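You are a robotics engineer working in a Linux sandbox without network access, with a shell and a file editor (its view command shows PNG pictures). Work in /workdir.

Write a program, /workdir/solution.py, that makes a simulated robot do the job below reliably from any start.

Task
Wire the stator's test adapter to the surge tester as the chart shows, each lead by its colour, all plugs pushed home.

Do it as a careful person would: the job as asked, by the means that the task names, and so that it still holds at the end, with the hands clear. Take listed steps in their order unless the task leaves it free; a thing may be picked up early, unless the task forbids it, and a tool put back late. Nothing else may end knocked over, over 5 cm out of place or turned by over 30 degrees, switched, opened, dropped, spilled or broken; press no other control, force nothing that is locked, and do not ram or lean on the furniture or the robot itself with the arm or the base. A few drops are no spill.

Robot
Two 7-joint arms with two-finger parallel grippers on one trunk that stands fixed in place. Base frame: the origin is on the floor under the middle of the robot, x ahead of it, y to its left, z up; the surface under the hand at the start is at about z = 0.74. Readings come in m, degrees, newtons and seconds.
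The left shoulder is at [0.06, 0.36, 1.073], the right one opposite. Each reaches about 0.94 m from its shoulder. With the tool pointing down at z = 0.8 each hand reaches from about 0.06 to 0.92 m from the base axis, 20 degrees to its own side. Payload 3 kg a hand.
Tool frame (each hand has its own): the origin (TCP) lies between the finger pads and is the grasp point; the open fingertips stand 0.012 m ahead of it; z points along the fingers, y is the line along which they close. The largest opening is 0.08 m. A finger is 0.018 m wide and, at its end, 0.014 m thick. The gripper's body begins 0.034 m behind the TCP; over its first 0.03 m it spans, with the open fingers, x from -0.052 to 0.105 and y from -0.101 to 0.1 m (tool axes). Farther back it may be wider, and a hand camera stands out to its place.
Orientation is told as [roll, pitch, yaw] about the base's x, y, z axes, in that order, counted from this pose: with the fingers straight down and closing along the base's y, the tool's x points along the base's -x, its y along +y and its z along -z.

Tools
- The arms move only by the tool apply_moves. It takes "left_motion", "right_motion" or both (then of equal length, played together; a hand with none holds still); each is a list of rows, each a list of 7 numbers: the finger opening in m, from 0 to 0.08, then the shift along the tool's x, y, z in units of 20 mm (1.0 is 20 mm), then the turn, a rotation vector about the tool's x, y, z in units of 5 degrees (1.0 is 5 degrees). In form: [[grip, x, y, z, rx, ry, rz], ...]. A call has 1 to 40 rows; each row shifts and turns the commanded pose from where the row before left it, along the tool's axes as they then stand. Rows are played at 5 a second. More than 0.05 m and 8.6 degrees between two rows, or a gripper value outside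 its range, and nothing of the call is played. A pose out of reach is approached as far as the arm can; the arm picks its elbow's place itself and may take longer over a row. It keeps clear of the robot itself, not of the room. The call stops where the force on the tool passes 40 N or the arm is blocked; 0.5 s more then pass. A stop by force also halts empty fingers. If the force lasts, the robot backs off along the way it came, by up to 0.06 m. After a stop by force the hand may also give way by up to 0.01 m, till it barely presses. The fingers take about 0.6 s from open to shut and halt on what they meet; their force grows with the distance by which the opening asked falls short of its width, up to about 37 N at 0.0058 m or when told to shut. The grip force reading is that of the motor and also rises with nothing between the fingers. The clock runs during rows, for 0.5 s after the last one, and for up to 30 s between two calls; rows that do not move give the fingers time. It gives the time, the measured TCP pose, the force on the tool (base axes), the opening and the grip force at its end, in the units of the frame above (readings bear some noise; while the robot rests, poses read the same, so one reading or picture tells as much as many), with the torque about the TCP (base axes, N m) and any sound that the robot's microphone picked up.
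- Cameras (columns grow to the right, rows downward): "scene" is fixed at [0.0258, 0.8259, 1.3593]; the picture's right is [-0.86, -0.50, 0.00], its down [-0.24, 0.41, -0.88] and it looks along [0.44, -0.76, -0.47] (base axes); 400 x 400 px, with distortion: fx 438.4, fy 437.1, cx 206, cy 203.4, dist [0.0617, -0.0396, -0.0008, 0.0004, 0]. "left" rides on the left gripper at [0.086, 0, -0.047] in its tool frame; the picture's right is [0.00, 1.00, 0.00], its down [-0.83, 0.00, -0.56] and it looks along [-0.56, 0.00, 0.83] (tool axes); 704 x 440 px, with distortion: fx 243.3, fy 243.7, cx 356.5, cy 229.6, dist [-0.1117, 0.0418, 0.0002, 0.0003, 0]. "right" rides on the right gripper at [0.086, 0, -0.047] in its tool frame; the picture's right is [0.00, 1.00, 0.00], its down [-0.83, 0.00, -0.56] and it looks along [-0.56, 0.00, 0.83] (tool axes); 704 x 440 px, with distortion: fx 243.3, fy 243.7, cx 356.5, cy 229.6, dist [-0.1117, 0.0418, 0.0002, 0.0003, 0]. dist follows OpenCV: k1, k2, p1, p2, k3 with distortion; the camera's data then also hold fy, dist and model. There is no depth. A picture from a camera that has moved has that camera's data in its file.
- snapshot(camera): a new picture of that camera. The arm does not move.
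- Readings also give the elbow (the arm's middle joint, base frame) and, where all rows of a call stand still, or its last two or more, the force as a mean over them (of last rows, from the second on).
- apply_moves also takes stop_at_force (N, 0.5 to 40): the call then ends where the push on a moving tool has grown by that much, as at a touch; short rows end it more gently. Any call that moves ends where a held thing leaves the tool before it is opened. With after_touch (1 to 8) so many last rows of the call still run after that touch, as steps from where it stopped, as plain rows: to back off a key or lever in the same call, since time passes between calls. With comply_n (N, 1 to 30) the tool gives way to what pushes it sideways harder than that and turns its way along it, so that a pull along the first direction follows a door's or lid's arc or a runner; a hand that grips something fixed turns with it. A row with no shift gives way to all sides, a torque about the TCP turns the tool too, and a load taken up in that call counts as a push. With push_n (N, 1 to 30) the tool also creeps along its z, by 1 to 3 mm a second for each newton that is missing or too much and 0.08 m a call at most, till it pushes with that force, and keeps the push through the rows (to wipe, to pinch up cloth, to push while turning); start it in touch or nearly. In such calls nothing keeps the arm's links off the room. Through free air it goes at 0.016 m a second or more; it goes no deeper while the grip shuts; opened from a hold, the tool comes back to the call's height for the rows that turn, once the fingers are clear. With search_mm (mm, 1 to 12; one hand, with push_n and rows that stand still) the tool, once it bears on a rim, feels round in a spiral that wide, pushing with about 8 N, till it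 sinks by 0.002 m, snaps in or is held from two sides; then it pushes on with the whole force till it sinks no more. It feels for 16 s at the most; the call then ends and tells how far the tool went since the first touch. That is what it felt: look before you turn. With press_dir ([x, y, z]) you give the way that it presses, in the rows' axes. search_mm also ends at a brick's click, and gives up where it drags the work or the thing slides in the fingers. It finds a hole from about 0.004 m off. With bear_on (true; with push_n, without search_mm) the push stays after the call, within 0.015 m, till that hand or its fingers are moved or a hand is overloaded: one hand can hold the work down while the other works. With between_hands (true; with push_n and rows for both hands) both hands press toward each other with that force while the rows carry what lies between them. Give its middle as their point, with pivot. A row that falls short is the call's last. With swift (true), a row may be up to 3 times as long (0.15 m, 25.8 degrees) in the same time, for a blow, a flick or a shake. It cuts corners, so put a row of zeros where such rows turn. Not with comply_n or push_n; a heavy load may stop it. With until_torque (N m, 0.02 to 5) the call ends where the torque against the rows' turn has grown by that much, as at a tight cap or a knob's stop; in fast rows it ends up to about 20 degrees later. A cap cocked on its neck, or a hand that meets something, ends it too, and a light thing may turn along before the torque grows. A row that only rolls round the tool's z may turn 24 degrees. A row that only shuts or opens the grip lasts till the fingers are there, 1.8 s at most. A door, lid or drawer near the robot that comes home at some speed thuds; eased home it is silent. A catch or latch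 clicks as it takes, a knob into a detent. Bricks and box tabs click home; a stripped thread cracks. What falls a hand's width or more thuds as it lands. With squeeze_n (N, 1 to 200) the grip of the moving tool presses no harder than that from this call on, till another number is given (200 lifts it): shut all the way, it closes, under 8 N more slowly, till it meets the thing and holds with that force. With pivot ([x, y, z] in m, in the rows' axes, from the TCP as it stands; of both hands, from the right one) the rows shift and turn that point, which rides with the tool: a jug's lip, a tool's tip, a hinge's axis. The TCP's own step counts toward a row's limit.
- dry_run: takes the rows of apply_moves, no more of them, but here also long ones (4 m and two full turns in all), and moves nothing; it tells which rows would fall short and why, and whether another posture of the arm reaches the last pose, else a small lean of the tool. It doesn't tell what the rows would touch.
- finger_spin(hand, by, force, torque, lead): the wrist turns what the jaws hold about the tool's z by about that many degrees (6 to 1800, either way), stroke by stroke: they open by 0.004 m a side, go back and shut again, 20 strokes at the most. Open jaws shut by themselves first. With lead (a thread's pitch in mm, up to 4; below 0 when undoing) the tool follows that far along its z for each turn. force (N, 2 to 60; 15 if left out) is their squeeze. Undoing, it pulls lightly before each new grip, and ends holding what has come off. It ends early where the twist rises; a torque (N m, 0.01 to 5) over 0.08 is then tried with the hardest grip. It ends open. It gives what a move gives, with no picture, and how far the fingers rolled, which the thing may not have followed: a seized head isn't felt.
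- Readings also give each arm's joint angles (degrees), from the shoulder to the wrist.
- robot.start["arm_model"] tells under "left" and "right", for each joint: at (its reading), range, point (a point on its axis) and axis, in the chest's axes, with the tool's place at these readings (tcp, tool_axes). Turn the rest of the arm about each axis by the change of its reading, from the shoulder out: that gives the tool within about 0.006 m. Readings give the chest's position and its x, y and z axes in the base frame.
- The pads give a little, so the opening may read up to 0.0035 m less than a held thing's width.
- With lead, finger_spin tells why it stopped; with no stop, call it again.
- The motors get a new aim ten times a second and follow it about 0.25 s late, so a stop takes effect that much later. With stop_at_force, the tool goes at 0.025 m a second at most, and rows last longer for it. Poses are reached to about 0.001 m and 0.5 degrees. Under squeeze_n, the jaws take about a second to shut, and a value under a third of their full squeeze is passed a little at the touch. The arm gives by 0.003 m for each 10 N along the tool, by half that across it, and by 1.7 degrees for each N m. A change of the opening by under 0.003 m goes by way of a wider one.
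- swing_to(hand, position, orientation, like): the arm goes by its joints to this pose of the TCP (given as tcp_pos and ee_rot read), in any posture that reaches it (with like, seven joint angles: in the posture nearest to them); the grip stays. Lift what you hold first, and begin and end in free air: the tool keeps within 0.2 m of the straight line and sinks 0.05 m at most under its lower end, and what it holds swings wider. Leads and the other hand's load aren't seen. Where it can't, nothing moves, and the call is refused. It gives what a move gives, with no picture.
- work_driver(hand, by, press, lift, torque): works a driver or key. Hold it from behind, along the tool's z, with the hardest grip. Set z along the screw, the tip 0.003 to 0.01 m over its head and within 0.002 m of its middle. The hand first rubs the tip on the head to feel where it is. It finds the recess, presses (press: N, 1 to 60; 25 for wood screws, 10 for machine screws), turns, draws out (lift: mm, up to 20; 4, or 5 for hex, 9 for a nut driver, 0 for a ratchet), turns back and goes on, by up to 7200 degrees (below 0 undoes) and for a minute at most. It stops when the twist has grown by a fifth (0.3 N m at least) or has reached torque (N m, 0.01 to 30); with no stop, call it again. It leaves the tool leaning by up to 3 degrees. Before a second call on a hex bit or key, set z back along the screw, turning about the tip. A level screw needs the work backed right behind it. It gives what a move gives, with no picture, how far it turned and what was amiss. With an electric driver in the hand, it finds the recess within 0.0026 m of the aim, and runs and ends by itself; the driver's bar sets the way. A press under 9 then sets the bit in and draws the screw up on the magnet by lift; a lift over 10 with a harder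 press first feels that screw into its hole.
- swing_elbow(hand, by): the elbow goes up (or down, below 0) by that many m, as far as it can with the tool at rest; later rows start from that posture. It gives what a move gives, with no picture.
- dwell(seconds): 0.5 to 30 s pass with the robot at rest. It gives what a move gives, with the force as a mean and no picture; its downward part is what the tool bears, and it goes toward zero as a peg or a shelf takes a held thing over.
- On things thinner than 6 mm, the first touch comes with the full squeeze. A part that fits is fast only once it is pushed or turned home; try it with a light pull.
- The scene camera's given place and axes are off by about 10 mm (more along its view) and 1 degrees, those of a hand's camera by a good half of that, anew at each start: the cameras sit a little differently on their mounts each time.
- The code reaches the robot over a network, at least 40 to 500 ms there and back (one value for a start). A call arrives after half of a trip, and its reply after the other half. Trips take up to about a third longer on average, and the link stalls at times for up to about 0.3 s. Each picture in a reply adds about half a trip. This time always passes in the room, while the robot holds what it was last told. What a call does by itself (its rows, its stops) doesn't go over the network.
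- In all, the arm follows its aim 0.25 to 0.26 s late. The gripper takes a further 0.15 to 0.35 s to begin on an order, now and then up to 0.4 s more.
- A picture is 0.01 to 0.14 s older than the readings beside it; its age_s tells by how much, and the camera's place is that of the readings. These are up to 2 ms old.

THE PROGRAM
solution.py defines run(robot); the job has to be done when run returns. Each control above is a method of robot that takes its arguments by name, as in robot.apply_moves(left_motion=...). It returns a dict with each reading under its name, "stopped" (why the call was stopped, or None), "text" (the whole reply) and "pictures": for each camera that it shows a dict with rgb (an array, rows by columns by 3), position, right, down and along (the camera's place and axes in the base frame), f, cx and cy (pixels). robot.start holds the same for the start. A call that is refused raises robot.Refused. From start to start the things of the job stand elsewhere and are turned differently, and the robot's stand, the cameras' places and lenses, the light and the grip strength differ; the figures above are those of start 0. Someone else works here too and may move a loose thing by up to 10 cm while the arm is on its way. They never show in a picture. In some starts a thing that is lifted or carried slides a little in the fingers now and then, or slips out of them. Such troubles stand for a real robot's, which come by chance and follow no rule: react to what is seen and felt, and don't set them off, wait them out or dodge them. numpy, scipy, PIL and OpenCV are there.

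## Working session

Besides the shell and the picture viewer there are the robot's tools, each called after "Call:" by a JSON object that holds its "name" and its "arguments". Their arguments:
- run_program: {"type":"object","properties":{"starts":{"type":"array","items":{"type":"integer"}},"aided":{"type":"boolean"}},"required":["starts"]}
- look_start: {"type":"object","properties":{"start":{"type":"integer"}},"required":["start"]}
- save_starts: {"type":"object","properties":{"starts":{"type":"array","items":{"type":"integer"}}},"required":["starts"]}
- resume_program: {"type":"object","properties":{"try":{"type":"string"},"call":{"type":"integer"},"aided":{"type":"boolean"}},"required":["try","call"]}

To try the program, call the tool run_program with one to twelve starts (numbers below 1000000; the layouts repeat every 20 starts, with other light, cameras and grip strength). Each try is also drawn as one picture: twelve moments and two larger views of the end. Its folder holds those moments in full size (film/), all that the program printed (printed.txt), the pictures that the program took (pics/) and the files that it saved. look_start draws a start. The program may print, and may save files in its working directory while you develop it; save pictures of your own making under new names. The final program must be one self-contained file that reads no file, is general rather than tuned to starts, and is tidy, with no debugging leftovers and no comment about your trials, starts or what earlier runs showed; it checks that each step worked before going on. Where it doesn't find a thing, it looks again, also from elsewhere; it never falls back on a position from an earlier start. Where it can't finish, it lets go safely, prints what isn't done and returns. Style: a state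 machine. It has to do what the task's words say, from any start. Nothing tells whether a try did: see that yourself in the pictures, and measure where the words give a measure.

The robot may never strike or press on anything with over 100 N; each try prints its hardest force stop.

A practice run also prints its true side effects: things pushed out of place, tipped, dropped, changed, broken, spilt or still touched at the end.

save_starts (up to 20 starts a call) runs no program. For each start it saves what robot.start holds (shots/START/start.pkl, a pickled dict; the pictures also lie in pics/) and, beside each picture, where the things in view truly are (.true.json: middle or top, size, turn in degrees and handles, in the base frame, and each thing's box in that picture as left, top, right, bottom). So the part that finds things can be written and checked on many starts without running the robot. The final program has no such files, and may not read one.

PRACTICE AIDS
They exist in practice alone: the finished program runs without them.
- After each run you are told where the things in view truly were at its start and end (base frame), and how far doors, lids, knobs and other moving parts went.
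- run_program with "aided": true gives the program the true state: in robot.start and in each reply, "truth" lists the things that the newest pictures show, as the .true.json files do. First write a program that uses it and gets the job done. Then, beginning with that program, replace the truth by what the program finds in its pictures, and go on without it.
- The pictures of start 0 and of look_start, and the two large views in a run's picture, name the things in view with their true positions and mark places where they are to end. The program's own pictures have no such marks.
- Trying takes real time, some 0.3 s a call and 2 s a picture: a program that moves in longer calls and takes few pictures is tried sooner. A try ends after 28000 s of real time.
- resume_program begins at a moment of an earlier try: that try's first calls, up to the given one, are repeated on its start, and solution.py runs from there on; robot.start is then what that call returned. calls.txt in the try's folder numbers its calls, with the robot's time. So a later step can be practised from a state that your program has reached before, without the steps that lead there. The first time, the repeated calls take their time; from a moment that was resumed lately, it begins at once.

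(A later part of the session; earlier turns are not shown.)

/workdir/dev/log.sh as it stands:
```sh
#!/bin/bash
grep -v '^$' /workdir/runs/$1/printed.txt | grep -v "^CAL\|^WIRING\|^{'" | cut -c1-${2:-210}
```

```bash
cd /workdir && dev/log.sh 024_start411 170 | head -230; ls runs/024_start411 runs/024_start411/pics | head -150
```

```text
    via left [-82. -57. 121.  84.  68.  48.  18.] [-92. -48.  89. 105.  41.  62. -26.] [-106.  -50.   49.  134.   35.   86.  -58.]
SURVEY 1 76.8 g(0.443 0.305 89 0.01) r(0.563 0.197 80 0.01) y(0.517 -0.351 -96 0.01) g(0.382 -0.429 -92 0.01) b(0.422 -0.418 -78 0.02) y(0.386 0.247 108 0.02) r(0.456 -0.
    rt:0.71/0/0 ya:0.75/0/0 ra:0.75/0/1 yt:0.76/0/1 ba:0.88/0/3 bt:0.89/0/1 ga:1.27/0/3 gt:1.29/0/1
SWEEP right red tester [0.559  0.118  0.7566] [0.4353 0.1181 0.7556]
SURVEY 2 111.2 y(0.518 -0.351 -96 0.01) g(0.446 0.307 78 0.01) y(0.385 0.256 96 0.01) g(0.382 -0.429 -92 0.01) b(0.422 -0.418 -78 0.02) r(0.456 -0.418 -106 0.02) b(0.317 
    ya:0.77/0/0 yt:0.79/0/1 ra:0.80/0/1 rt:0.83/20/1 ba:0.88/0/3 bt:0.89/0/1 ga:1.29/0/3 gt:1.31/0/1
SWEEP left yellow adapter [ 0.533  -0.2723  0.7566] [ 0.4348 -0.2722  0.7556]
    via left [-59. -72.  70. 135.  60. 100. -18.] [ -1. -10.  42. 102.   1.  71.  24.] [ 53.  42.   6.  76. -38.  51.  78.]
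SURVEY 3 137.4 r(0.455 -0.422 -65 0.01) g(0.382 -0.429 -92 0.01) g(0.446 0.307 78 0.02) b(0.422 -0.418 -78 0.02) y(0.385 0.256 96 0.02) y(0.432 -0.354 -91 0.02) b(0.317 0
    yt:0.83/0/1 bt:0.89/0/1 rt:0.91/32/1 ra:1.05/55/3B ya:1.06/71/3 ba:1.06/44/3B ga:1.29/0/3 gt:1.32/0/1
PICK right yellow tester 28 
    close y(0.384 0.256 96 0.01)
    shut r 158.1 [0.3887, 0.2272, 0.755] [0.0, -28.1, 96.2] F [-0.5, -0.1, 0.5] gap 0.0122  
    carried r 169.2 [0.5327, 0.0653, 0.7991] [-0.3, -28.2, 0.1] F [0.1, 0.0, -0.7] gap 0.0122  
    pushed short 1.1 r 176.1 [0.5561, 0.0653, 0.7983] [-0.2, -28.3, 0.0] F [-1.3, 0.4, 3.3] gap 0.0122 stopped in row 20 (right hand): FORCE ['heard: snap']
    OUT tester y -0.1
SURVEY 4 191.5 r(0.455 -0.422 -65 0.01) g(0.382 -0.429 -92 0.01) g(0.446 0.307 77 0.01) y(0.435 -0.356 -92 0.02) b(0.423 -0.418 -78 0.02) r(0.433 0.200 98 0.02) b(0.317 0
    bt:0.89/0/1 ya:0.89/67/3 rt:0.96/44/1 ra:1.06/56/3B ba:1.06/45/3B ga:1.30/0/3 gt:1.32/0/1
PICK right blue tester 28 
    close b(0.316 0.203 100 0.01)
    shut r 209.8 [0.3215, 0.1743, 0.7557] [-0.2, -28.0, 100.3] F [0.7, 0.2, 0.5] gap 0.0124  
    carried r 221.5 [0.5334, 0.0199, 0.8005] [-0.2, -28.0, 0.2] F [1.0, -0.3, -0.2] gap 0.0123  
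    pushed short 1.2 r 227.9 [0.5559, 0.0204, 0.7985] [-0.2, -27.9, 0.2] F [-1.1, -0.3, 0.1] gap 0.0123 stopped in row 22 (right hand): FORCE ['heard: snap']
    OUT tester b -0.5
SURVEY 5 243.4 r(0.455 -0.422 -65 0.01) g(0.446 0.307 77 0.01) g(0.382 -0.429 -94 0.02) y(0.435 -0.357 -92 0.02) r(0.433 0.200 98 0.02) b(0.421 -0.412 -82 0.02)
    ba:0.83/43/3B ya:0.89/72/3 rt:0.95/42/1 ra:1.01/45/3B ga:1.30/0/3B gt:1.33/0/1
PICK right yellow adapter 20 
    close y(0.434 -0.357 -93 0.02)
    touched r 258.2 [0.4347, -0.3285, 0.7582] [-0.3, -20.1, -93.1] F [-0.4, 1.2, 1.9] gap 0.0231 stopped in row 13 (right hand): FORCE 
    shut r 260.9 [0.4354, -0.3291, 0.7593] [0.2, -20.3, -93.3] F [-0.1, 0.0, 0.4] gap 0.0121  
    carried r 271.3 [0.5328, -0.2212, 0.8029] [0.6, -20.0, -0.2] F [0.7, 0.0, -0.4] gap 0.0121  
    pushed short -0.1 r 278.2 [0.5574, -0.2202, 0.8027] [0.1, -20.0, -0.6] F [-0.4, -0.3, -0.2] gap 0.0121 stopped in row 20 (right hand): FORCE ['heard: snap']
    OUT adapter y -0.0
SURVEY 6 291.8 r(0.453 -0.424 -69 0.01) g(0.446 0.307 77 0.01) g(0.382 -0.428 -94 0.01) b(0.421 -0.412 -78 0.02) r(0.433 0.201 98 0.02)
    ba:0.80/36/3B rt:0.93/35/1 ra:1.03/48/3B ga:1.31/1/3B gt:1.33/0/1
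PICK right red tester 28 
    close r(0.432 0.200 99 0.01)
    shut r 309.4 [0.4359, 0.1725, 0.7588] [0.1, -27.8, 98.7] F [-0.9, 0.2, 1.3] gap 0.0121  
    carried r 319.7 [0.5333, 0.1102, 0.8033] [-0.1, -28.1, 0.3] F [0.0, 0.3, -0.5] gap 0.0121  
    pushed short 0.7 r 326.1 [0.5566, 0.1105, 0.8019] [0.0, -28.0, -0.2] F [-0.3, -0.6, 0.1] gap 0.0121 stopped in row 23 (right hand): FORCE ['heard: snap']
    OUT tester r -0.1
SURVEY 7 342.4 g(0.446 0.307 75 0.01) r(0.446 -0.409 -86 0.01) g(0.382 -0.429 -93 0.01) b(0.421 -0.412 -78 0.02)
    ba:0.78/31/3B ra:0.80/30/3B ga:1.31/0/3B gt:1.33/0/1
PICK right green tester 28 
    close g(0.445 0.307 76 0.01)
    shut r 360.8 [0.4378, 0.2821, 0.7571] [0.0, -28.1, 76.0] F [-0.1, -0.3, -0.8] gap 0.0119  
    carried r 369.4 [0.5345, 0.1542, 0.8018] [0.0, -28.2, -0.2] F [-0.8, 0.5, 0.3] gap 0.0119  
    pushed short -2.1 r 376.5 [0.5594, 0.1553, 0.8006] [0.1, -27.7, -0.1] F [-1.1, -0.9, 0.4] gap 0.0119 stopped in row 25 (right hand): FORCE ['heard: snap']
    OUT tester g -0.0
SURVEY 8 393.1 r(0.446 -0.409 -86 0.01) g(0.383 -0.426 -92 0.02) b(0.421 -0.412 -78 0.02)
    ba:0.79/32/3B ra:0.80/29/3B ga:1.13/2/3B
PICK left blue adapter 14 [ 0.3455 -0.2448  0.7555]
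    close b(0.421 -0.412 -79 0.01)
    touched l 408.0 [0.4152, -0.3842, 0.7655] [0.2, -14.1, -79.1] F [-0.2, -0.6, -0.9] gap 0.023 stopped in row 7 (left hand): FORCE 
Trouble in grasp: something lies under the fingers
SURVEY 9 414.3 r(0.446 -0.409 -86 0.01) g(0.383 -0.426 -91 0.01) b(0.421 -0.412 -78 0.02)
    ra:0.80/29/3B ba:0.92/27/3B ga:1.13/2/3B
PICK right red adapter 0 [ 0.45   -0.3274  0.7537]
    close r(0.446 -0.409 -87 0.01)
    touched r 430.9 [0.4447, -0.382, 0.7654] [0.3, 0.1, -87.2] F [0.4, -0.1, -0.2] gap 0.0232 stopped in row 5 (right hand): FORCE 
Trouble in grasp: something lies under the fingers
SURVEY 10 440.7 r(0.446 -0.409 -87 0.01) g(0.383 -0.426 -92 0.01) b(0.421 -0.411 -78 0.02)
    ba:0.90/24/3B ra:0.93/25/3B ga:1.13/3/3B
PICK left blue adapter 14 [ 0.3455 -0.2448  0.7555]
    close b(0.421 -0.412 -78 0.01)
    touched l 455.6 [0.4159, -0.3847, 0.7655] [-0.1, -14.1, -78.6] F [-0.7, 1.0, -0.2] gap 0.0232 stopped in row 7 (left hand): FORCE 
Trouble in grasp: something lies under the fingers
SURVEY 11 461.9 r(0.446 -0.410 -87 0.01) g(0.383 -0.426 -92 0.02) b(0.421 -0.412 -78 0.02)
    ra:0.95/29/3B ba:1.06/26/3B ga:1.13/3/3B
PICK right red adapter 0 [ 0.45   -0.3274  0.7537]
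    close r(0.446 -0.410 -87 0.01)
    touched r 478.5 [0.4461, -0.3821, 0.7652] [-0.1, -0.1, -87.2] F [0.2, 0.7, -0.3] gap 0.023 stopped in row 5 (right hand): FORCE 
Trouble in grasp: something lies under the fingers
SURVEY 12 488.2 g(0.383 -0.427 -92 0.01) r(0.446 -0.410 -87 0.01) b(0.421 -0.412 -78 0.02)
    ba:1.04/20/3B ra:1.09/26/3B ga:1.13/2/3B
PICK right blue adapter 14 [ 0.3455 -0.2448  0.7555]
    via right [-59. -46.  57. 148.  35.  76. -29.] [-16.  -8.  24. 137.  88.  20. -58.] [ 23.  19. -15. 134. 161. -28. -76.]
    close b(0.421 -0.412 -78 0.01)
    touched r 504.1 [0.4152, -0.3846, 0.7654] [0.2, -14.0, -78.4] F [0.4, 0.1, 0.3] gap 0.0228 stopped in row 7 (right hand): FORCE 
Trouble in grasp: something lies under the fingers
    DRY right [  7.  19.   4. 136. 147. -29. -62.] 2 right hand would fall short: row 1, 2 (row 1: joint 5, 6 at its end (1 is at the shoulder); short by 0.016 m and 0.0 
    DRY right [  7.  19.   4. 136. 147. -29. -62.] 2 right hand would fall short: row 1, 2 (row 1: joint 5, 6 at its end (1 is at the shoulder); short by 0.024 m and 1.0 
    DRY right [  7.  19.   4. 136. 147. -29. -62.] 2 right hand would fall short: row 1, 2 (row 1: joint 5, 6 at its end (1 is at the shoulder); short by 0.039 m and 0.0 
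    DRY right [  7.  19.   4. 136. 147. -29. -62.] 2 right hand would fall short: row 1, 2 (row 1: joint 5, 6 at its end (1 is at the shoulder); short by 0.006 m and 0.0 
    via right [  7.  19.   4. 136. 147. -29. -62.] [-34. -23.  37. 135.  89.  31. -60.] [-79. -75.  62. 142.  51. 101. -47.]
SURVEY 13 516.7 r(0.446 -0.410 -87 0.01) g(0.383 -0.426 -92 0.02) b(0.421 -0.412 -78 0.02)
    ra:1.09/26/3B ga:1.13/2/3B ba:1.19/21/3B
PICK right red adapter 14 [ 0.45   -0.3274  0.7555]
    close r(0.446 -0.410 -87 0.01)
    touched r 531.7 [0.445, -0.381, 0.7658] [-0.2, -13.9, -86.9] F [0.4, 0.5, 0.4] gap 0.023 stopped in row 5 (right hand): FORCE 
Trouble in grasp: something lies under the fingers
SURVEY 14 542.2 r(0.446 -0.409 -86 0.01) g(0.383 -0.426 -92 0.01) b(0.421 -0.411 -78 0.02)
    ga:1.13/3/3B ba:1.20/23/3B ra:1.24/26/3B
PICK right green adapter 0 [ 0.3596 -0.3872  0.7537]
    via right [-80. -78.  66. 144.  56. 101. -48.] [-58. -25.  56. 137.  96.  32. -65.] [-39.  18.  38. 139. 156. -29. -69.]
    close g(0.383 -0.427 -92 0.01)
    touched r 557.9 [0.3838, -0.3988, 0.7652] [0.2, 0.1, -91.6] F [-0.4, 0.0, 0.0] gap 0.0232 stopped in row 6 (right hand): FORCE 
Trouble in grasp: something lies under the fingers
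    DRY right [-43.  19.  43. 139. 153. -30. -66.] 2 right hand would fall short: row 1, 2 (row 1: joint 5, 6 at its end (1 is at the shoulder); short by 0.018 m and 1.0 
    DRY right [-43.  19.  43. 139. 153. -30. -66.] 2 right hand would fall short: row 1, 2 (row 1: joint 5, 6 at its end (1 is at the shoulder); short by 0.032 m and 0.0 
    DRY right [-43.  19.  43. 139. 153. -30. -66.] 2 right hand would fall short: row 1, 2 (row 1: joint 5, 6 at its end (1 is at the shoulder); short by 0.045 m and 0.0 
    DRY right [-43.  19.  43. 139. 153. -30. -66.] 2 right hand would fall short: row 1, 2 (row 1: joint 5, 6 at its end (1 is at the shoulder); short by 0.016 m and 0.0 
    via right [-43.  19.  43. 139. 153. -30. -66.] [-59. -23.  56. 136.  92.  31. -62.] [-79. -75.  62. 142.  51. 101. -47.]
SURVEY 15 570.6 r(0.446 -0.409 -87 0.01) g(0.383 -0.426 -92 0.02) b(0.421 -0.412 -78 0.02)
    ba:1.21/26/3B ra:1.24/27/3B ga:1.28/3/3B
PICK right blue adapter 14 [ 0.3455 -0.2448  0.7555]
    via right [-80. -79.  66. 144.  56. 101. -48.] [-27. -24.  29. 135.  98.  32. -68.] [ 23.  19. -15. 134. 160. -28. -76.]
    close b(0.421 -0.412 -78 0.01)
    touched r 586.7 [0.4155, -0.3845, 0.7652] [0.0, -14.3, -77.9] F [-0.4, 1.0, -0.4] gap 0.0228 stopped in row 7 (right hand): FORCE 
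Trouble in grasp: something lies under the fingers
    DRY right [  9.  19.   2. 135. 149. -29. -63.] 2 right hand would fall short: row 1, 2 (row 1: joint 5, 6 at its end (1 is at the shoulder); short by 0.015 m and 0.0 
    DRY right [  9.  19.   2. 135. 149. -29. -63.] 2 right hand would fall short: row 1, 2 (row 1: joint 5, 6 at its end (1 is at the shoulder); short by 0.023 m and 1.0 
    DRY right [  9.  19.   2. 135. 149. -29. -63.] 2 right hand would fall short: row 1, 2 (row 1: joint 5, 6 at its end (1 is at the shoulder); short by 0.038 m and 0.0 
    DRY right [  9.  19.   2. 135. 149. -29. -63.] 2 right hand would fall short: row 2 (row 2: joint 5, 6 at its end (1 is at the shoulder); short by 0.065 m and 1.0 deg
    via right [  9.  19.   2. 135. 149. -29. -63.] [-33. -23.  36. 135.  90.  31. -61.] [-79. -75.  62. 142.  51. 101. -47.]
SURVEY 16 599.9 g(0.382 -0.426 -92 0.01) r(0.446 -0.410 -87 0.02) b(0.421 -0.412 -78 0.02)
    ra:1.25/30/3B ga:1.28/4/3B ba:1.36/26/3B
PICK right red adapter 14 [ 0.45   -0.3274  0.7555]
    close r(0.446 -0.410 -87 0.01)
    touched r 615.0 [0.4446, -0.3816, 0.7659] [-0.2, -14.1, -87.0] F [0.4, 0.3, 0.1] gap 0.0227 stopped in row 7 (right hand): FORCE 
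Trouble in grasp: something lies under the fingers
SURVEY 17 625.5 r(0.446 -0.410 -87 0.01) g(0.383 -0.426 -92 0.01) b(0.421 -0.412 -77 0.02)
    ga:1.28/2/3B ba:1.36/26/3B ra:1.39/26/3B
PICK right green adapter 0 [ 0.3596 -0.3872  0.7537]
    via right [-80. -78.  66. 144.  56. 101. -48.] [-57. -25.  55. 137.  97.  32. -66.] [-37.  18.  36. 138. 158. -29. -71.]
    close g(0.382 -0.427 -92 0.01)
    touched r 641.1 [0.3833, -0.3988, 0.7652] [-0.2, 0.3, -92.1] F [-0.3, 0.4, 0.0] gap 0.0233 stopped in row 6 (right hand): FORCE 
Trouble in grasp: something lies under the fingers
    DRY right [-42.  19.  42. 139. 154. -29. -66.] 2 right hand would fall short: row 1, 2 (row 1: joint 5, 6 at its end (1 is at the shoulder); short by 0.018 m and 1.0 
    DRY right [-42.  19.  42. 139. 154. -29. -66.] 2 right hand would fall short: row 1, 2 (row 1: joint 5, 6 at its end (1 is at the shoulder); short by 0.032 m and 0.0 
    DRY right [-42.  19.  42. 139. 154. -29. -66.] 2 right hand would fall short: row 1, 2 (row 1: joint 5, 6 at its end (1 is at the shoulder); short by 0.044 m and 0.0 
    DRY right [-42.  19.  42. 139. 154. -29. -66.] 2 right hand would fall short: row 1, 2 (row 1: joint 5, 6 at its end (1 is at the shoulder); short by 0.016 m and 0.0 
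    via right [-42.  19.  42. 139. 154. -29. -66.] [-59. -23.  56. 137.  92.  31. -62.] [-79. -75.  62. 142.  51. 101. -47.]
SURVEY 18 654.2 r(0.446 -0.410 -87 0.01) g(0.383 -0.427 -92 0.01) b(0.421 -0.412 -77 0.02)
    ba:1.36/26/3B ra:1.40/28/3B ga:1.43/3/3B
PICK left blue adapter 28 [ 0.3455 -0.2448  0.7565]
    close b(0.421 -0.412 -78 0.01)
    touched l 668.8 [0.4145, -0.3842, 0.766] [0.2, -28.2, -78.3] F [0.2, -0.1, 0.5] gap 0.0228 stopped in row 9 (left hand): FORCE 
Trouble in grasp: something lies under the fingers
SURVEY 19 675.3 r(0.446 -0.410 -86 0.01) g(0.383 -0.426 -92 0.01) b(0.421 -0.412 -77 0.02)
    ra:1.41/31/3B ga:1.43/4/3B ba:1.50/24/3B
PICK right red adapter 28 [ 0.45   -0.3274  0.7565]
    close r(0.446 -0.411 -86 0.01)
    touched r 694.3 [0.4449, -0.383, 0.7678] [-0.2, -27.5, -86.4] F [0.1, 0.0, -0.2] gap 0.023 stopped in row 7 (right hand): FORCE 
Trouble in grasp: something lies under the fingers
SURVEY 20 704.9 r(0.446 -0.410 -86 0.01) g(0.383 -0.426 -92 0.02) b(0.421 -0.412 -77 0.02)
    ga:1.43/3/3B ba:1.50/22/3BB ra:1.55/28/3B
PICK right green adapter 14 [ 0.3596 -0.3872  0.7555]
    via right [-80. -79.  66. 144.  56. 101. -49.] [-29. -26.  31. 137.  97.  32. -61.] [ 19.  17. -12. 138. 158. -29. -61.]
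    close g(0.382 -0.427 -92 0.01)
    touched r 720.7 [0.3837, -0.3993, 0.7668] [0.2, -14.1, -92.1] F [0.2, -0.3, -1.1] gap 0.0233 stopped in row 6 (right hand): FORCE 
Trouble in grasp: something lies under the fingers
SURVEY 21 730.8 r(0.446 -0.410 -86 0.01) g(0.383 -0.426 -92 0.01) b(0.421 -0.411 -77 0.02)
    ba:1.50/22/3BB ra:1.56/31/3B ga:1.58/3/3B
PICK left blue adapter 28 [ 0.3455 -0.2448  0.7565]
    close b(0.421 -0.411 -78 0.01)
    touched l 745.1 [0.4167, -0.385, 0.7662] [0.0, -27.9, -77.5] F [0.2, -0.8, -0.1] gap 0.023 stopped in row 7 (left hand): FORCE 
Trouble in grasp: something lies under the fingers
SURVEY 22 751.5 g(0.383 -0.427 -92 0.01) r(0.447 -0.411 -86 0.01) b(0.421 -0.412 -77 0.02)
    ra:1.55/28/3B ga:1.58/3/3B ba:1.65/24/3BB
PICK right red adapter 28 [ 0.45   -0.3274  0.7565]
    close r(0.447 -0.411 -86 0.01)
    touched r 769.1 [0.4443, -0.3826, 0.7677] [-0.2, -27.8, -86.1] F [-0.1, -0.2, 1.0] gap 0.023 stopped in row 6 (right hand): FORCE 
Trouble in grasp: something lies under the fingers
SURVEY 23 780.1 r(0.447 -0.410 -86 0.01) g(0.382 -0.426 -92 0.01) b(0.421 -0.411 -77 0.02)
    ga:1.58/4/3B ba:1.65/23/3B ra:1.70/29/3B
PICK right green adapter 14 [ 0.3596 -0.3872  0.7555]
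    via right [-80. -79.  66. 144.  56. 101. -48.] [-29. -26.  31. 137.  97.  32. -61.] [ 19.  17. -12. 138. 158. -29. -61.]
    close g(0.382 -0.427 -92 0.01)
    touched r 795.9 [0.3841, -0.3992, 0.7669] [0.1, -13.9, -92.0] F [1.0, 0.5, 0.0] gap 0.0227 stopped in row 7 (right hand): FORCE 
Trouble in grasp: something lies under the fingers
SURVEY 24 806.1 r(0.447 -0.411 -86 0.01) g(0.383 -0.426 -92 0.01) b(0.422 -0.411 -77 0.02)
    ba:1.65/23/3B ra:1.70/30/3B ga:1.73/2/3B
PICK right blue adapter 28 [ 0.3455 -0.2448  0.7565]
    via right [-51. -38.  50. 148.  28.  72. -22.] [ -0. -16.  15. 148. 100.  24. -31.] [ 46.  25. -27. 137. 144. -29. -50.]
    close b(0.421 -0.411 -78 0.01)
    touched r 821.9 [0.4156, -0.3842, 0.7656] [-0.1, -28.0, -77.4] F [-0.2, 0.0, 0.2] gap 0.0227 stopped in row 8 (right hand): FORCE 
Trouble in grasp: something lies under the fingers
    DRY right [ 40.  24. -20. 138. 139. -30. -44.] 2 right hand would fall short: row 2 (row 2: joint 5, 6 at its end (1 is at the shoulder); short by 0.059 m and 0.0 deg
    DRY right [ 40.  24. -20. 138. 139. -30. -44.] 2 right hand would fall short: row 1, 2 (row 1: joint 5, 6 at its end (1 is at the shoulder); short by 0.012 m and 0.0 
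    DRY right [ 40.  24. -20. 138. 139. -30. -44.] 2 right hand would fall short: row 1, 2 (row 1: joint 5, 6 at its end (1 is at the shoulder); short by 0.025 m and 0.0 
    DRY right [ 40.  24. -20. 138. 139. -30. -44.] 2 right hand would fall short: row 2 (row 2: joint 5, 6 at its end (1 is at the shoulder); short by 0.053 m and 0.0 deg
    via right [ 40.  24. -20. 138. 139. -30. -44.] [-17. -35.  24. 145. 109.  38. -40.] [-79. -75.  62. 142.  51. 101. -47.]
SURVEY 25 835.2 r(0.447 -0.411 -86 0.01) g(0.383 -0.426 -91 0.01) b(0.421 -0.411 -77 0.02)
    ra:1.71/31/3B ga:1.73/2/3B ba:1.80/22/3B
PICK left red adapter 28 [ 0.45   -0.3274  0.7565]
    close r(0.446 -0.411 -86 0.02)
    touched l 849.6 [0.4446, -0.3816, 0.7679] [0.1, -28.4, -86.4] F [0.3, -0.7, 0.3] gap 0.0231 stopped in row 8 (left hand): FORCE 
Trouble in grasp: something lies under the fingers
SURVEY 26 855.8 g(0.383 -0.427 -92 0.01) r(0.447 -0.411 -86 0.01) b(0.422 -0.412 -77 0.02)
    ga:1.73/2/3B ba:1.78/17/3B ra:1.85/28/3B
PICK left green adapter 14 [ 0.3596 -0.3872  0.7555]
    close g(0.382 -0.427 -92 0.01)
    shut l 876.1 [0.3841, -0.3995, 0.7568] [-0.1, -14.2, -92.1] F [-0.2, -0.2, -0.3] gap 0.0122  
    carried l 880.5 [0.3594, -0.3864, 0.7804] [0.2, -14.2, -78.9] F [-0.3, -0.2, 0.6] gap 0.0122  
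    set down l 884.0 [0.3591, -0.3871, 0.7574] [0.2, -14.2, -78.9] F [0.3, -0.2, 0.2] gap 0.0122  
SURVEY 27 891.9 r(0.447 -0.411 -86 0.01) g(0.358 -0.427 -97 0.01) b(0.423 -0.408 -77 0.02)
    ga:1.72/0/3 ba:1.82/29/3B ra:1.91/44/3B
PICK right green adapter 20 
    via right [-80. -79.  66. 144.  57. 101. -48.] [-21. -25.  25. 139.  96.  31. -55.] [ 34.  19. -23. 141. 156. -30. -50.]
    close g(0.358 -0.428 -97 0.01)
    shut r 913.2 [0.3599, -0.399, 0.7571] [-0.1, -20.1, -96.9] F [0.0, -0.1, -0.6] gap 0.012  
    carried r 923.5 [0.5337, -0.3549, 0.7993] [-0.1, -20.0, -0.1] F [0.0, -1.1, 0.6] gap 0.012  
    pushed short 1.0 r 929.9 [0.5561, -0.3551, 0.8004] [-0.1, -19.7, 0.1] F [-1.5, 1.2, 0.5] gap 0.012 stopped in row 23 (right hand): FORCE ['heard: snap']
    OUT adapter g -0.3
SURVEY 28 944.3 r(0.447 -0.411 -86 0.01) b(0.422 -0.412 -80 0.02)
    ba:1.84/33/3B ra:1.88/37/0B
SWEEP left red adapter [ 0.449  -0.3323  0.7566] [ 0.389  -0.3322  0.7556]
SURVEY 29 967.2 r(0.391 -0.411 -86 0.03) b(0.375 -0.415 -92 0.03)
    ba:1.95/86/3B ra:1.97/70/3B
DRAG left blue adapter [ 0.3816 -0.3998  0.768 ] [ 0.3496 -0.3987  0.768 ]
    DRY left [ -6. -17.  35. 140.  15.  64.  18.] 9 left hand would fall short: row 9 (row 9: the arm would meet the other arm; short by 0.005 m and 0.0 degrees; no clear
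    DRY left [ -6. -17.  35. 140.  15.  64.  18.] 11 left hand would fall short: row 6, 7, 8, 9, 10, 11 (row 6: the arm would meet the other arm; short by 0.038 m and 3.0
    REFUSED left [ -6. -17.  35. 140.  15.  64.  18.] [ 85.  59. -26.  49.  -5.  65.  72.] it found no way there; nothing moved
    REFUSED left [ -6. -17.  35. 140.  15.  64.  18.] [ 82.  59. -21.  49.  -9.  65.  74.] it found no way there; nothing moved
    REFUSED left [ -6. -17.  35. 140.  15.  64.  18.] [ 81.  58. -18.  48. -12.  65.  75.] it found no way there; nothing moved
    REFUSED left [ -6. -17.  35. 140.  15.  64.  18.] [ 80.  58. -17.  48. -13.  66.  75.] it found no way there; nothing moved
    REFUSED left [ -6. -17.  35. 140.  15.  64.  18.] [ 88.  61. -35.  49.   4.  65.  69.] it found no way there; nothing moved
    REFUSED left [ -6. -17.  35. 140.  15.  64.  18.] [ 89.  62. -38.  49.   7.  65.  68.] it found no way there; nothing moved
    REFUSED left [ -6. -17.  35. 140.  15.  64.  18.] [ 91.  63. -40.  49.  10.  65.  67.] it found no way there; nothing moved
    REFUSED left [ -6. -17.  35. 140.  15.  64.  18.] [ 77.  57. -10.  48. -19.  66.  77.] it found no way there; nothing moved
    REFUSED left [ -6. -17.  35. 140.  15.  64.  18.] [ 83.  69. -22.  50.  -7.  55.  78.] it found no way there; nothing moved
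    REFUSED left [ -6. -17.  35. 140.  15.  64.  18.] [ 84.  69. -25.  50.  -5.  54.  77.] it found no way there; nothing moved
    REFUSED left [ -6. -17.  35. 140.  15.  64.  18.] [ 86.  70. -30.  50.   1.  54.  75.] it found no way there; nothing moved
    REFUSED left [ -6. -17.  35. 140.  15.  64.  18.] [ 86.  71. -30.  50.   2.  54.  74.] it found no way there; nothing moved
    REFUSED left [ -6. -17.  35. 140.  15.  64.  18.] [ 79.  68. -14.  50. -17.  55.  81.] it found no way there; nothing moved
    touched l 985.3 [0.3819, -0.4003, 0.7681] [0.0, -27.9, -1.9] F [0.0, 0.4, 0.6] gap 0.0 stopped in row 14 (left hand): FORCE 
    DRY left [ 62.  65.  22.  56. -54.  61.  95.] 7 left hand would fall short: row 1, 2, 3, 4, 5, 6, 7 (row 1: the arm would meet the other arm; short by 0.097 m and 6.0
    REFUSED left [ 62.  65.  22.  56. -54.  61.  95.] [-27. -27.  52. 137.  26.  73.   9.] it found no way there; nothing moved
SURVEY 30 996.9 r(0.391 -0.411 -86 0.01) b(0.345 -0.413 -106 0.02)
runs/024_start411:
calls.txt
film
film.png
pics
printed.txt
solution.py

runs/024_start411/pics:
000_left.json
000_left.png
000_right.json
000_right.png
000_scene.json
000_scene.png
008_left.json
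008_left.png
013_left.json
013_left.png
018_left.json
018_left.png
021_left.json
021_left.png
025_left.json
025_left.png
028_left.json
028_left.png
032_left.json
032_left.png
043_right.json
043_right.png
047_right.json
047_right.png
052_right.json
052_right.png
055_right.json
055_right.png
059_right.json
059_right.png
062_right.json
062_right.png
066_left.json
066_left.png
082_right.json
082_right.png
085_left.json
085_left.png
102_left.json
102_left.png
105_right.json
105_right.png
111_right.json
111_right.png
119_right.json
119_right.png
128_right.json
128_right.png
132_right.json
132_right.png
135_left.json
135_left.png
141_right.json
141_right.png
149_right.json
149_right.png
157_right.json
157_right.png
160_right.json
160_right.png
163_left.json
163_left.png
169_right.json
169_right.png
177_right.json
177_right.png
186_right.json
186_right.png
189_right.json
189_right.png
192_left.json
192_left.png
198_right.json
198_right.png
205_right.json
205_right.png
212_right.json
212_right.png
216_right.json
216_right.png
219_left.json
219_left.png
224_right.json
224_right.png
230_right.json
230_right.png
238_right.json
238_right.png
241_right.json
241_right.png
244_left.json
244_left.png
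250_left.json
250_left.png
256_left.json
256_left.png
259_right.json
259_right.png
265_right.json
265_right.png
271_right.json
271_right.png
274_left.json
274_left.png
280_left.json
280_left.png
286_left.json
286_left.png
289_right.json
289_right.png
295_right.json
295_right.png
301_right.json
301_right.png
304_left.json
304_left.png
311_right.json
311_right.png
323_right.json
323_right.png
326_left.json
326_left.png
333_right.json
333_right.png
340_right.json
340_right.png
343_left.json
343_left.png
350_right.json
350_right.png
362_right.json
362_right.png
365_left.json
365_left.png
371_right.json
371_right.png
384_right.json
384_right.png
387_left.json
387_left.png
393_right.json
```

```bash
cd /workdir && cat src/a_head.py src/d_arm.py
```

```text
"""Wires the stator's test adapter to the surge tester as the wiring chart shows.

The job is a state machine (class Wiring):

    find_instruments -> find_chart -> calibrate -> read_chart -> survey -> choose, and from there
        approach -> grasp -> carry -> insert -> release     to plug one end in,
        grip_again -> release                               to push home a plug that stands out,
        sweep, drag or approach ... set_down -> come_away   to get a plug to where the hand has room,
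    each followed by a new survey, until inspect finds all eight plugs home -> finish.
    A step that fails leads by recover -> set_down -> come_away to a new survey.

Lengths are in metres, angles in degrees and places in the base frame unless said otherwise.
"""
import itertools
from collections import Counter, namedtuple
from functools import cached_property

import cv2
import numpy as np
from scipy.optimize import least_squares
from scipy.spatial.transform import Rotation

UP = np.array([0.0, 0.0, 1.0])
DOWN = np.diag([-1.0, 1.0, -1.0])           # tool axes with the fingers straight down
CAMERA = np.array([0.086, 0.0, -0.047])     # the hand camera in the tool frame
USUAL_BENCH = 0.74                          # until the sockets tell the height
SOCKET_HEIGHT, SOCKET_PITCH = 0.05, 0.045
PLUG_HALF, PLUG_BODY, PLUG_PIN = 0.0065, 0.03, 0.014
LEAD_COLOURS = {"red": (358, 0.1, 0.58), "yellow": (48, 0.15, 0.64),    # hue, faintest and full saturation
                "green": (146, 0.06, 0.44), "blue": (225, 0.16, 0.61)}
INSTRUMENTS = ("tester", "adapter")
STRIDE, TURN = 0.03, 7.0                    # the most that a hand moves in one row


# ---------------------------------------------------------------- geometry

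Pose = namedtuple("Pose", "p R")


def unit(v):
    return v / np.linalg.norm(v, axis=-1, keepdims=True)


def heading(yaw):
    return np.array([np.cos(np.radians(yaw)), np.sin(np.radians(yaw)), 0.0])


def yaw_of(v):
    return float(np.degrees(np.arctan2(v[1], v[0])))


def wrapped(angle):
    return (angle + 180) % 360 - 180


def at_height(point, z):
    return np.array([point[0], point[1], z])


def grid(origin, right, down, columns, rows):
    return origin + np.asarray(columns)[None, :, None] * right + np.asarray(rows)[:, None, None] * down


def axes_of(rpy):
    return Rotation.from_euler("xyz", rpy, degrees=True).as_matrix() @ DOWN


def aimed(position, yaw, tilt, roll=0.0):
    """Hand pose with the fingers tilted from straight down toward the yaw, the camera behind them."""
    return Pose(np.array(position, float), axes_of([roll, -tilt, yaw]))


def watching(target, distance, yaw, tilt, roll=0.0):
    """Hand pose whose camera has the target ahead of it, well clear of the fingers."""
    axes = axes_of([roll, -tilt, yaw])
    dip = np.radians(52 - tilt)
    return Pose(target - distance * (np.cos(dip) * heading(yaw) - np.sin(dip) * UP) - axes @ CAMERA, axes)


def shifted(pose, shift):
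    return Pose(pose.p + shift, pose.R)


def are_alike(a, b):
    return np.linalg.norm(a.p - b.p) < 0.008 and Rotation.from_matrix(a.R @ b.R.T).magnitude() < np.radians(3)


def between(poses, stride, turn):
    """Poses along straight lines through the given ones, without the first."""
    out = []
    for a, b in zip(poses, poses[1:]):
        spin = Rotation.from_matrix(b.R @ a.R.T).as_rotvec()
        steps = max(np.linalg.norm(b.p - a.p) / stride, np.degrees(np.linalg.norm(spin)) / turn)
        count = max(int(np.ceil(steps - 1e-6)), 1)
        out += [Pose(a.p + (b.p - a.p) * t, Rotation.from_rotvec(spin * t).as_matrix() @ a.R)
                for t in np.arange(1, count + 1) / count]
    return out


def box_skin(low, high, spacing=0.016):
    """Points on the surface of a box."""
    ticks = [np.linspace(a, b, int(np.ceil((b - a) / spacing)) + 1) for a, b in zip(low, high)]
    points = np.stack(np.meshgrid(*ticks), axis=-1).reshape(-1, 3)
    return points[(np.isclose(points, low) | np.isclose(points, high)).any(axis=1)]


HAND_SKIN = np.vstack([                                         # all but the fingertips, in the tool frame
    box_skin([-0.021, -0.102, -0.05], [0.021, 0.102, -0.034]),
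    box_skin([-0.028, -0.104, -0.13], [0.028, 0.104, -0.05]),
    box_skin([-0.052, -0.016, -0.085], [-0.028, 0.016, -0.048]),
    box_skin([0.072, -0.014, -0.08], [0.094, 0.014, -0.05]),
    box_skin([0.094, -0.014, -0.08], [0.106, 0.014, -0.06]),
    box_skin([-0.042, -0.045, -0.25], [0.042, 0.045, -0.105], 0.03),
    box_skin([-0.01, -0.035, -0.034], [0.01, 0.035, -0.015])])
TIP_SKIN = box_skin([-0.009, -0.026, -0.015], [0.009, 0.026, 0.012])


class Block(namedtuple("Block", "centre axes half")):
    """A box that stands in the way."""

    def distance(self, points):
        out = abs((points - self.centre) @ self.axes) - self.half
        return np.linalg.norm(np.maximum(out, 0), axis=-1) + np.minimum(out.max(axis=-1), 0)

    def hides(self, eye, points):
        start, way = (eye - self.centre) @ self.axes, (points - eye) @ self.axes + 1e-12
        a, b = (-self.half - start) / way, (self.half - start) / way
        near, far = np.minimum(a, b).max(axis=-1), np.maximum(a, b).min(axis=-1)
        return (near < far) & (near < 1) & (far > 0)


class Panel:
    """The face of an instrument with its level row of five sockets; plugs go in along its yaw."""

    BOXES = {"tester": [(0.262, 0.0, 0.24, 0.162)],             # width, front, back, top
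             "adapter": [(0.238, 0.0, 0.24, 0.087), (0.17, 0.04, 0.22, 0.2), (0.08, 0.022, 0.1, 0.19)]}

    def __init__(self, kind, centre, yaw):
        self.kind, self.centre, self.yaw = kind, np.array(centre, float), float(yaw)
        self.inward, self.right = heading(yaw), heading(yaw - 90)
        self.axes = np.column_stack([self.inward, self.right, UP])
        self.sockets = self.centre + SOCKET_PITCH * np.arange(-2, 3)[:, None] * self.right

    def blocks(self):
        return [Block(self.centre + self.axes @ [(front + back) / 2, 0, top / 2 - SOCKET_HEIGHT], self.axes,
                      np.array([back - front, width, top]) / 2) for width, front, back, top in self.BOXES[self.kind]]

    def stub(self, index):
        """The room taken up by a plug in this socket and by the stiff end of its cable."""
        return Block(self.sockets[index] + self.axes @ [-0.028, 0, -0.002], self.axes, np.array([0.028, 0.008, 0.009]))


class Chart:
    """The sloping face of the wiring chart, with its four rows from the top down."""

    def __init__(self, foot, yaw, colours=()):
        self.colours = colours
        self.right, self.slope = heading(yaw - 90), 0.866 * UP + 0.5 * heading(yaw)
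        self.rows = foot + (0.202 - 0.0513 * np.arange(4))[:, None] * self.slope
        self.bars = self.rows[:, None] + np.outer([-0.068, 0.068], self.right)
        behind = np.cross(self.slope, self.right)
        self.block = Block(foot + 0.153 * self.slope + 0.04 * behind,
                           np.column_stack([behind, self.right, self.slope]), np.array([0.042, 0.152, 0.156]))


class Scene:
    """The bench and what stands on it, as far as it is known."""

    def __init__(self):
        self.set_up({}, None)
        self.stubs = []

    def set_up(self, panels, chart):
        self.panels, self.chart = panels, chart
        self.bench = np.mean([panel.centre[2] - SOCKET_HEIGHT for panel in panels.values()] or [USUAL_BENCH])
        self.blocks = [block for panel in panels.values() for block in panel.blocks()]
        if chart:
            self.blocks.append(chart.block)

    def clearance(self, points):
        distances = [block.distance(points) for block in self.blocks + self.stubs]
        return np.min([points[..., 2] - self.bench, *distances], axis=0)

    def room(self, poses):
        """How far the hand keeps from everything in these poses; its fingertips may reach the bench."""
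        hand = np.vstack([pose.p + HAND_SKIN @ pose.R.T for pose in poses])
        tips = np.vstack([pose.p + TIP_SKIN @ pose.R.T for pose in poses])
        return min([self.clearance(hand).min()] + [block.distance(tips).min() for block in self.blocks + self.stubs])

    def paced(self, poses, stride, turn):
        """Like between(), but in the shorter steps the less room the hand has."""
        legs = [poses[0], *between(poses, STRIDE, TURN)]
        shares = [np.clip(self.room(leg) / STRIDE, 0.15, 1) for leg in zip(legs, legs[1:])]
        return [pose for *leg, share in zip(legs, legs[1:], shares)
                for pose in between(leg, min(stride, share * STRIDE), min(turn, share * TURN))]


# ---------------------------------------------------------------- the arms

class Chain:
    """Kinematics of one arm, for many postures (rows of joint angles in radians) at once."""

    def __init__(self, start, hand):
        model = start["arm_model"][hand]
        chest, axes = np.array(start["chest position"]), np.array(start["chest axes"])
        self.rest, self.limits = np.radians(model["at"]), np.radians(model["range"])
        self.points = chest + np.array(model["point"]) @ axes
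        self.axes = unit(np.array(model["axis"]) @ axes)
        self.tool = Pose(chest + np.array(model["tcp"]) @ axes, (np.array(model["tool_axes"]) @ axes).T)
        self.skews = [np.cross(np.eye(3), axis) for axis in self.axes]
        self.shoulder = self.points[0]

    def forward(self, q):
        """Tool positions, tool axes, joint positions and joint axes."""
        R, t, points, axes = np.tile(np.eye(3), (len(q), 1, 1)), np.zeros((len(q), 3)), [], []
        for i, skew in enumerate(self.skews):
            points.append(R @ self.points[i] + t)
            axes.append(R @ self.axes[i])
            angle = (q[:, i] - self.rest[i])[:, None, None]
            R = R @ (np.eye(3) + np.sin(angle) * skew + (1 - np.cos(angle)) * (skew @ skew))
            t = points[-1] - R @ self.points[i]
        return R @ self.tool.p + t, R @ self.tool.R, np.stack(points, 1), np.stack(axes, 1)

    def solve(self, q, pose, steps):
        """The postures moved toward the pose with the least joint motion, and their last errors."""
        for _ in range(steps):
            p, R, points, axes = self.forward(q)
            error = np.hstack([pose.p - p, Rotation.from_matrix(pose.R @ R.transpose(0, 2, 1)).as_rotvec()])
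            jacobian = np.concatenate([np.cross(axes, p[:, None] - points), axes], axis=2)
            gram = jacobian.transpose(0, 2, 1) @ jacobian + 1e-5 * np.eye(6)
            change = (jacobian @ np.linalg.solve(gram, error[..., None]))[..., 0]
            q = q + change * np.minimum(1, 0.4 / np.maximum(abs(change).max(axis=1, keepdims=True), 1e-9))
        return q, abs(error).max(axis=1)

    def margin(self, q):
        """Degrees to the nearest joint limit, to a stretched elbow or to one folded against the upper arm."""
        limit = np.degrees(np.minimum(q - self.limits[:, 0], self.limits[:, 1] - q).min(axis=1))
        return np.min([limit, np.degrees(q[:, 3]) - 27, 164 - np.degrees(q[:, 3])], axis=0)

    def postures(self, pose):
        """Different postures with the elbow up that reach the pose."""
        low, high = np.radians([[-100, 0, -80, 60, -120, 0, -190], [100, 70, 80, 160, 120, 70, 100]])
        q, error = self.solve(np.random.default_rng(0).uniform(low, high, (160, 7)), pose, 30)
        middle = self.limits.mean(axis=1)
        q = (q - middle + np.pi) % (2 * np.pi) - np.pi + middle
        q = q[(error < 1e-3) & (self.margin(q) > 3) & (abs(q[:, 2]) < np.radians(115))
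              & (self.forward(q)[2][:, 3, 2] > self.shoulder[2])]
        return q[np.unique(np.round(q / 0.2), axis=0, return_index=True)[1]]

    def link_room(self, q, scene):
        """How far the forearm and the wrist keep from everything."""
        points = self.forward(q)[2]
        elbow, wrist = points[:, 3], points[:, 4]
        return scene.clearance(np.stack([elbow, (elbow + wrist) / 2, wrist], axis=1)).min(axis=1) - 0.09

    def ease(self, q, poses, scene):
        """How easily each posture follows the poses, from 0 (not at all) to about 40."""
        margin, effort = np.minimum(self.margin(q) + 3, 25), np.zeros(len(q))
        for pose in between(poses, 0.02, 5):
            moved, error = self.solve(q, pose, 3)
            effort = np.maximum(effort, np.degrees(abs(moved - q).max(axis=1)))
            fails = (error > 2e-3) | (effort > 20) | (self.link_room(moved, scene) < 0)
            margin = np.where(fails, 0, np.minimum(margin, self.margin(moved)))
            q = moved
            if not (margin > 3).any():
                break
        return np.where(margin > 3, margin + 20 - effort, 0)

    def rate(self, poses, scene):
        """The postures at the first pose from which the others can be followed, and their ease."""
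        q = self.postures(poses[0])
        ease = self.ease(q, poses, scene) if len(q) else np.zeros(0)
        return q[ease > 0], ease[ease > 0]

    def tool_at(self, posture):
        return Pose(*(part[0] for part in self.forward(posture[None])[:2]))

    def swing_is_clear(self, start, goal, scene):
        """Whether the joints may turn evenly from one posture to another."""
        q = np.linspace(start, goal, 24)
        p, R = self.forward(q)[:2]
        along = unit(p[-1] - p[0] + 1e-9)
        nearest = p[0] + np.clip((p - p[0]) @ along, 0, np.linalg.norm(p[-1] - p[0]))[:, None] * along
        return (np.linalg.norm(p - nearest, axis=1).max() < 0.17
                and p[:, 2].min() > max(min(p[0, 2], p[-1, 2]) - 0.04, scene.bench + 0.09)
                and self.link_room(q, scene).min() > 0.01 and scene.room([Pose(*pair) for pair in zip(p, R)]) > 0.03)

    def halfway(self, start, goal, scene):
        """Postures about halfway between two others with the hand high over the bench, nearest first."""
        spread = np.random.default_rng(0).normal(0, 0.3, (300, 7))
        q = (start + goal) / 2 + spread[np.argsort(np.linalg.norm(spread, axis=1))]
        p = self.forward(q)[0]
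        return q[(self.margin(q) > 10) & (p[:, 2] > scene.bench + 0.24) & (p[:, 0] > 0.3)][:25]


class Arm:
    """One arm. Its rows are worked out from the measured pose, so that errors do not add up."""

    def __init__(self, robot, hand, scene):
        self.robot, self.hand, self.scene, self.reply = robot, hand, scene, robot.start
        self.side = 1 if hand == "left" else -1
        self.chain = Chain(robot.start, hand)
        self.opening = float(np.clip(self.gap(), 0, 0.08))
        self.mount = np.zeros(6)
        self.tried = []             # poses in which this hand has set to work

    def pose(self):
        return Pose(np.array(self.reply[f"{self.hand}_tcp_pos"]), axes_of(self.reply[f"{self.hand}_ee_rot"]))

    def joints(self):
        return np.radians([self.reply[f"{self.hand}_joint angles"]])

    def gap(self):
        return self.reply[f"{self.hand}_finger_gap"]

    def holds_plug(self):
        return self.opening == 0 and 0.0095 < self.gap() < 0.0145

    def heard(self, sound):
        return any(line.startswith("heard") and sound in line for line in self.reply["text"].splitlines())

    def look(self):
        return View(self.robot.snapshot(camera=self.hand)["pictures"][self.hand], self.mount)

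    def play(self, rows, **options):
        self.reply = self.robot.apply_moves(**{f"{self.hand}_motion": rows}, **options)
        if self.reply['stopped'] and not options: show(self, 'STOPPED')  #D
        return self.reply["stopped"]

    def still(self, count):
        return [[self.opening] + [0.0] * 6] * count

    def jaws(self, opening):
        self.opening = float(opening)
        self.play(self.still(3))

    def rows(self, poses):
        out = []
        for a, b in zip([self.pose(), *poses], poses):
            shift, spin = a.R.T @ (b.p - a.p), Rotation.from_matrix(a.R.T @ b.R).as_rotvec(degrees=True)
            out.append([self.opening, *(shift / 0.02).tolist(), *(spin / 5).tolist()])
        return out

    def move(self, *poses, stride=STRIDE, turn=TURN, **options):
        """Goes through the poses in straight lines; tells whether it arrived."""
        rows = self.rows(self.scene.paced([self.pose(), *poses], stride, turn)) + self.still(1)
        stopped = any(self.play(rows[i:i + 40], **options) for i in range(0, len(rows), 40))
        return not stopped and are_alike(self.pose(), poses[-1])

    def can_follow(self, poses):
        """Whether the robot itself finds these poses in reach from the present posture."""
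        rows = self.rows(between([self.pose(), *poses], 0.1, 30))
        text = self.robot.dry_run(**{f"{self.hand}_motion": rows[:40]})["text"]
        if "every row is in reach" not in text: print('    DRY', self.hand, np.degrees(self.joints()[0]).round(), len(rows), text[:300].replace('\n', ' | '))  #D
        return "every row is in reach" in text

    def line_is_clear(self, poses):
        least = min(0.03, self.scene.room([self.pose(), poses[-1]]) - 0.003)
        return self.scene.room(between([self.pose(), *poses], 0.02, 7)) > least

    def swing(self, pose, posture):
        rpy = Rotation.from_matrix(pose.R @ DOWN).as_euler("xyz", degrees=True)
        try:
            self.reply = self.robot.swing_to(hand=self.hand, position=pose.p.tolist(), orientation=rpy.tolist(),
                                             like=np.degrees(posture).tolist())
        except self.robot.Refused as e:  #D
            print('    REFUSED', self.hand, np.degrees(self.joints()[0]).round(), np.degrees(posture).round(), str(e)[:200]); return False  #D
        except self.robot.Refused:
            return False
        if self.reply['stopped']: show(self, 'SWING STOPPED')  #D
        return not self.reply["stopped"] and are_alike(self.pose(), pose)

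    def swing_over(self, pose, posture, detour):
        """Swings to the pose if that is clear, or, with a detour, by way of a posture from which it is."""
        start = self.joints()[0]
        if self.chain.swing_is_clear(start, posture, self.scene):
            return self.swing(pose, posture)
        for via in self.chain.halfway(start, posture, self.scene) if detour else []:
            if all(self.chain.swing_is_clear(*leg, self.scene) for leg in ((start, via), (via, posture))):
                print('    via', self.hand, np.degrees(start).round(), np.degrees(via).round(), np.degrees(posture).round())  #D
                return self.swing(self.chain.tool_at(via), via) and self.swing_over(pose, posture, False)
        return False

    def travel(self, way):
        """Takes the empty hand to the way's first pose, in a posture from which the rest can be followed."""
        above = Pose(at_height(way[0].p, max(way[0].p[2] + 0.03, self.scene.bench + 0.24)), way[0].R)
        entries = [(entry, *self.chain.rate(entry + way[1:], self.scene)) for entry in ([above, way[0]], [way[0]])]
        best = max(ease.max(initial=0) for _, _, ease in entries)
        if best == 0 or self.scene.room(way[:1]) < 0.005:
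            return False
        for attempt, share in enumerate((0.6, 0.6, 0.3, 0)):
            if attempt == 1:
                self.rise()
            elif attempt > 1:
                self.straighten(0.1 + 0.1 * attempt)
            for entry, _, _ in entries[::-1]:
                if (self.chain.ease(self.joints(), [self.pose(), *entry, *way[1:]], self.scene)[0] > share * best
                        and self.line_is_clear(entry) and self.can_follow(entry + way[1:]) and self.move(*entry)):
                    return True
            for entry, postures, ease in entries:
                cost = 0.08 * np.degrees(abs(postures - self.joints()).max(axis=1)) - ease
                for i in np.argsort(cost)[:8]:
                    if (ease[i] > share * best and self.swing_over(entry[0], postures[i], attempt > 0)
                            and self.can_follow(entry + way[1:]) and (len(entry) == 1 or self.move(entry[1]))):
                        return True
        return False

    def rise(self):
        """Takes a low hand up into free air, slantwise if it cannot go straight up."""
        now = self.pose()
        lift = self.scene.bench + 0.22 - now.p[2]
        if lift < 0.02:
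            return
        outward = heading(yaw_of(now.p - self.chain.shoulder))
        for aside in (0 * outward, 0.05 * outward, 0.1 * outward, -0.05 * heading(0)):
            up = shifted(now, lift * UP + aside)
            if self.line_is_clear([up]) and self.can_follow([up]):
                self.move(up)
                return

    def straighten(self, height):
        """Takes the hand up and into an easy, upright posture at a height over the bench."""
        self.rise()
        yaw = np.clip(yaw_of(self.pose().p - self.chain.shoulder), -30, 30)
        hub = aimed(at_height(self.chain.shoulder + 0.42 * heading(yaw), self.scene.bench + height), yaw, 0)
        postures = self.chain.postures(hub)
        cost = abs(postures[:, [2, 4]]).sum(axis=1) + 0.3 * abs(postures - self.joints()).max(axis=1)
        return any(self.swing_over(hub, posture, True) for posture in postures[np.argsort(cost)[:12]])
```

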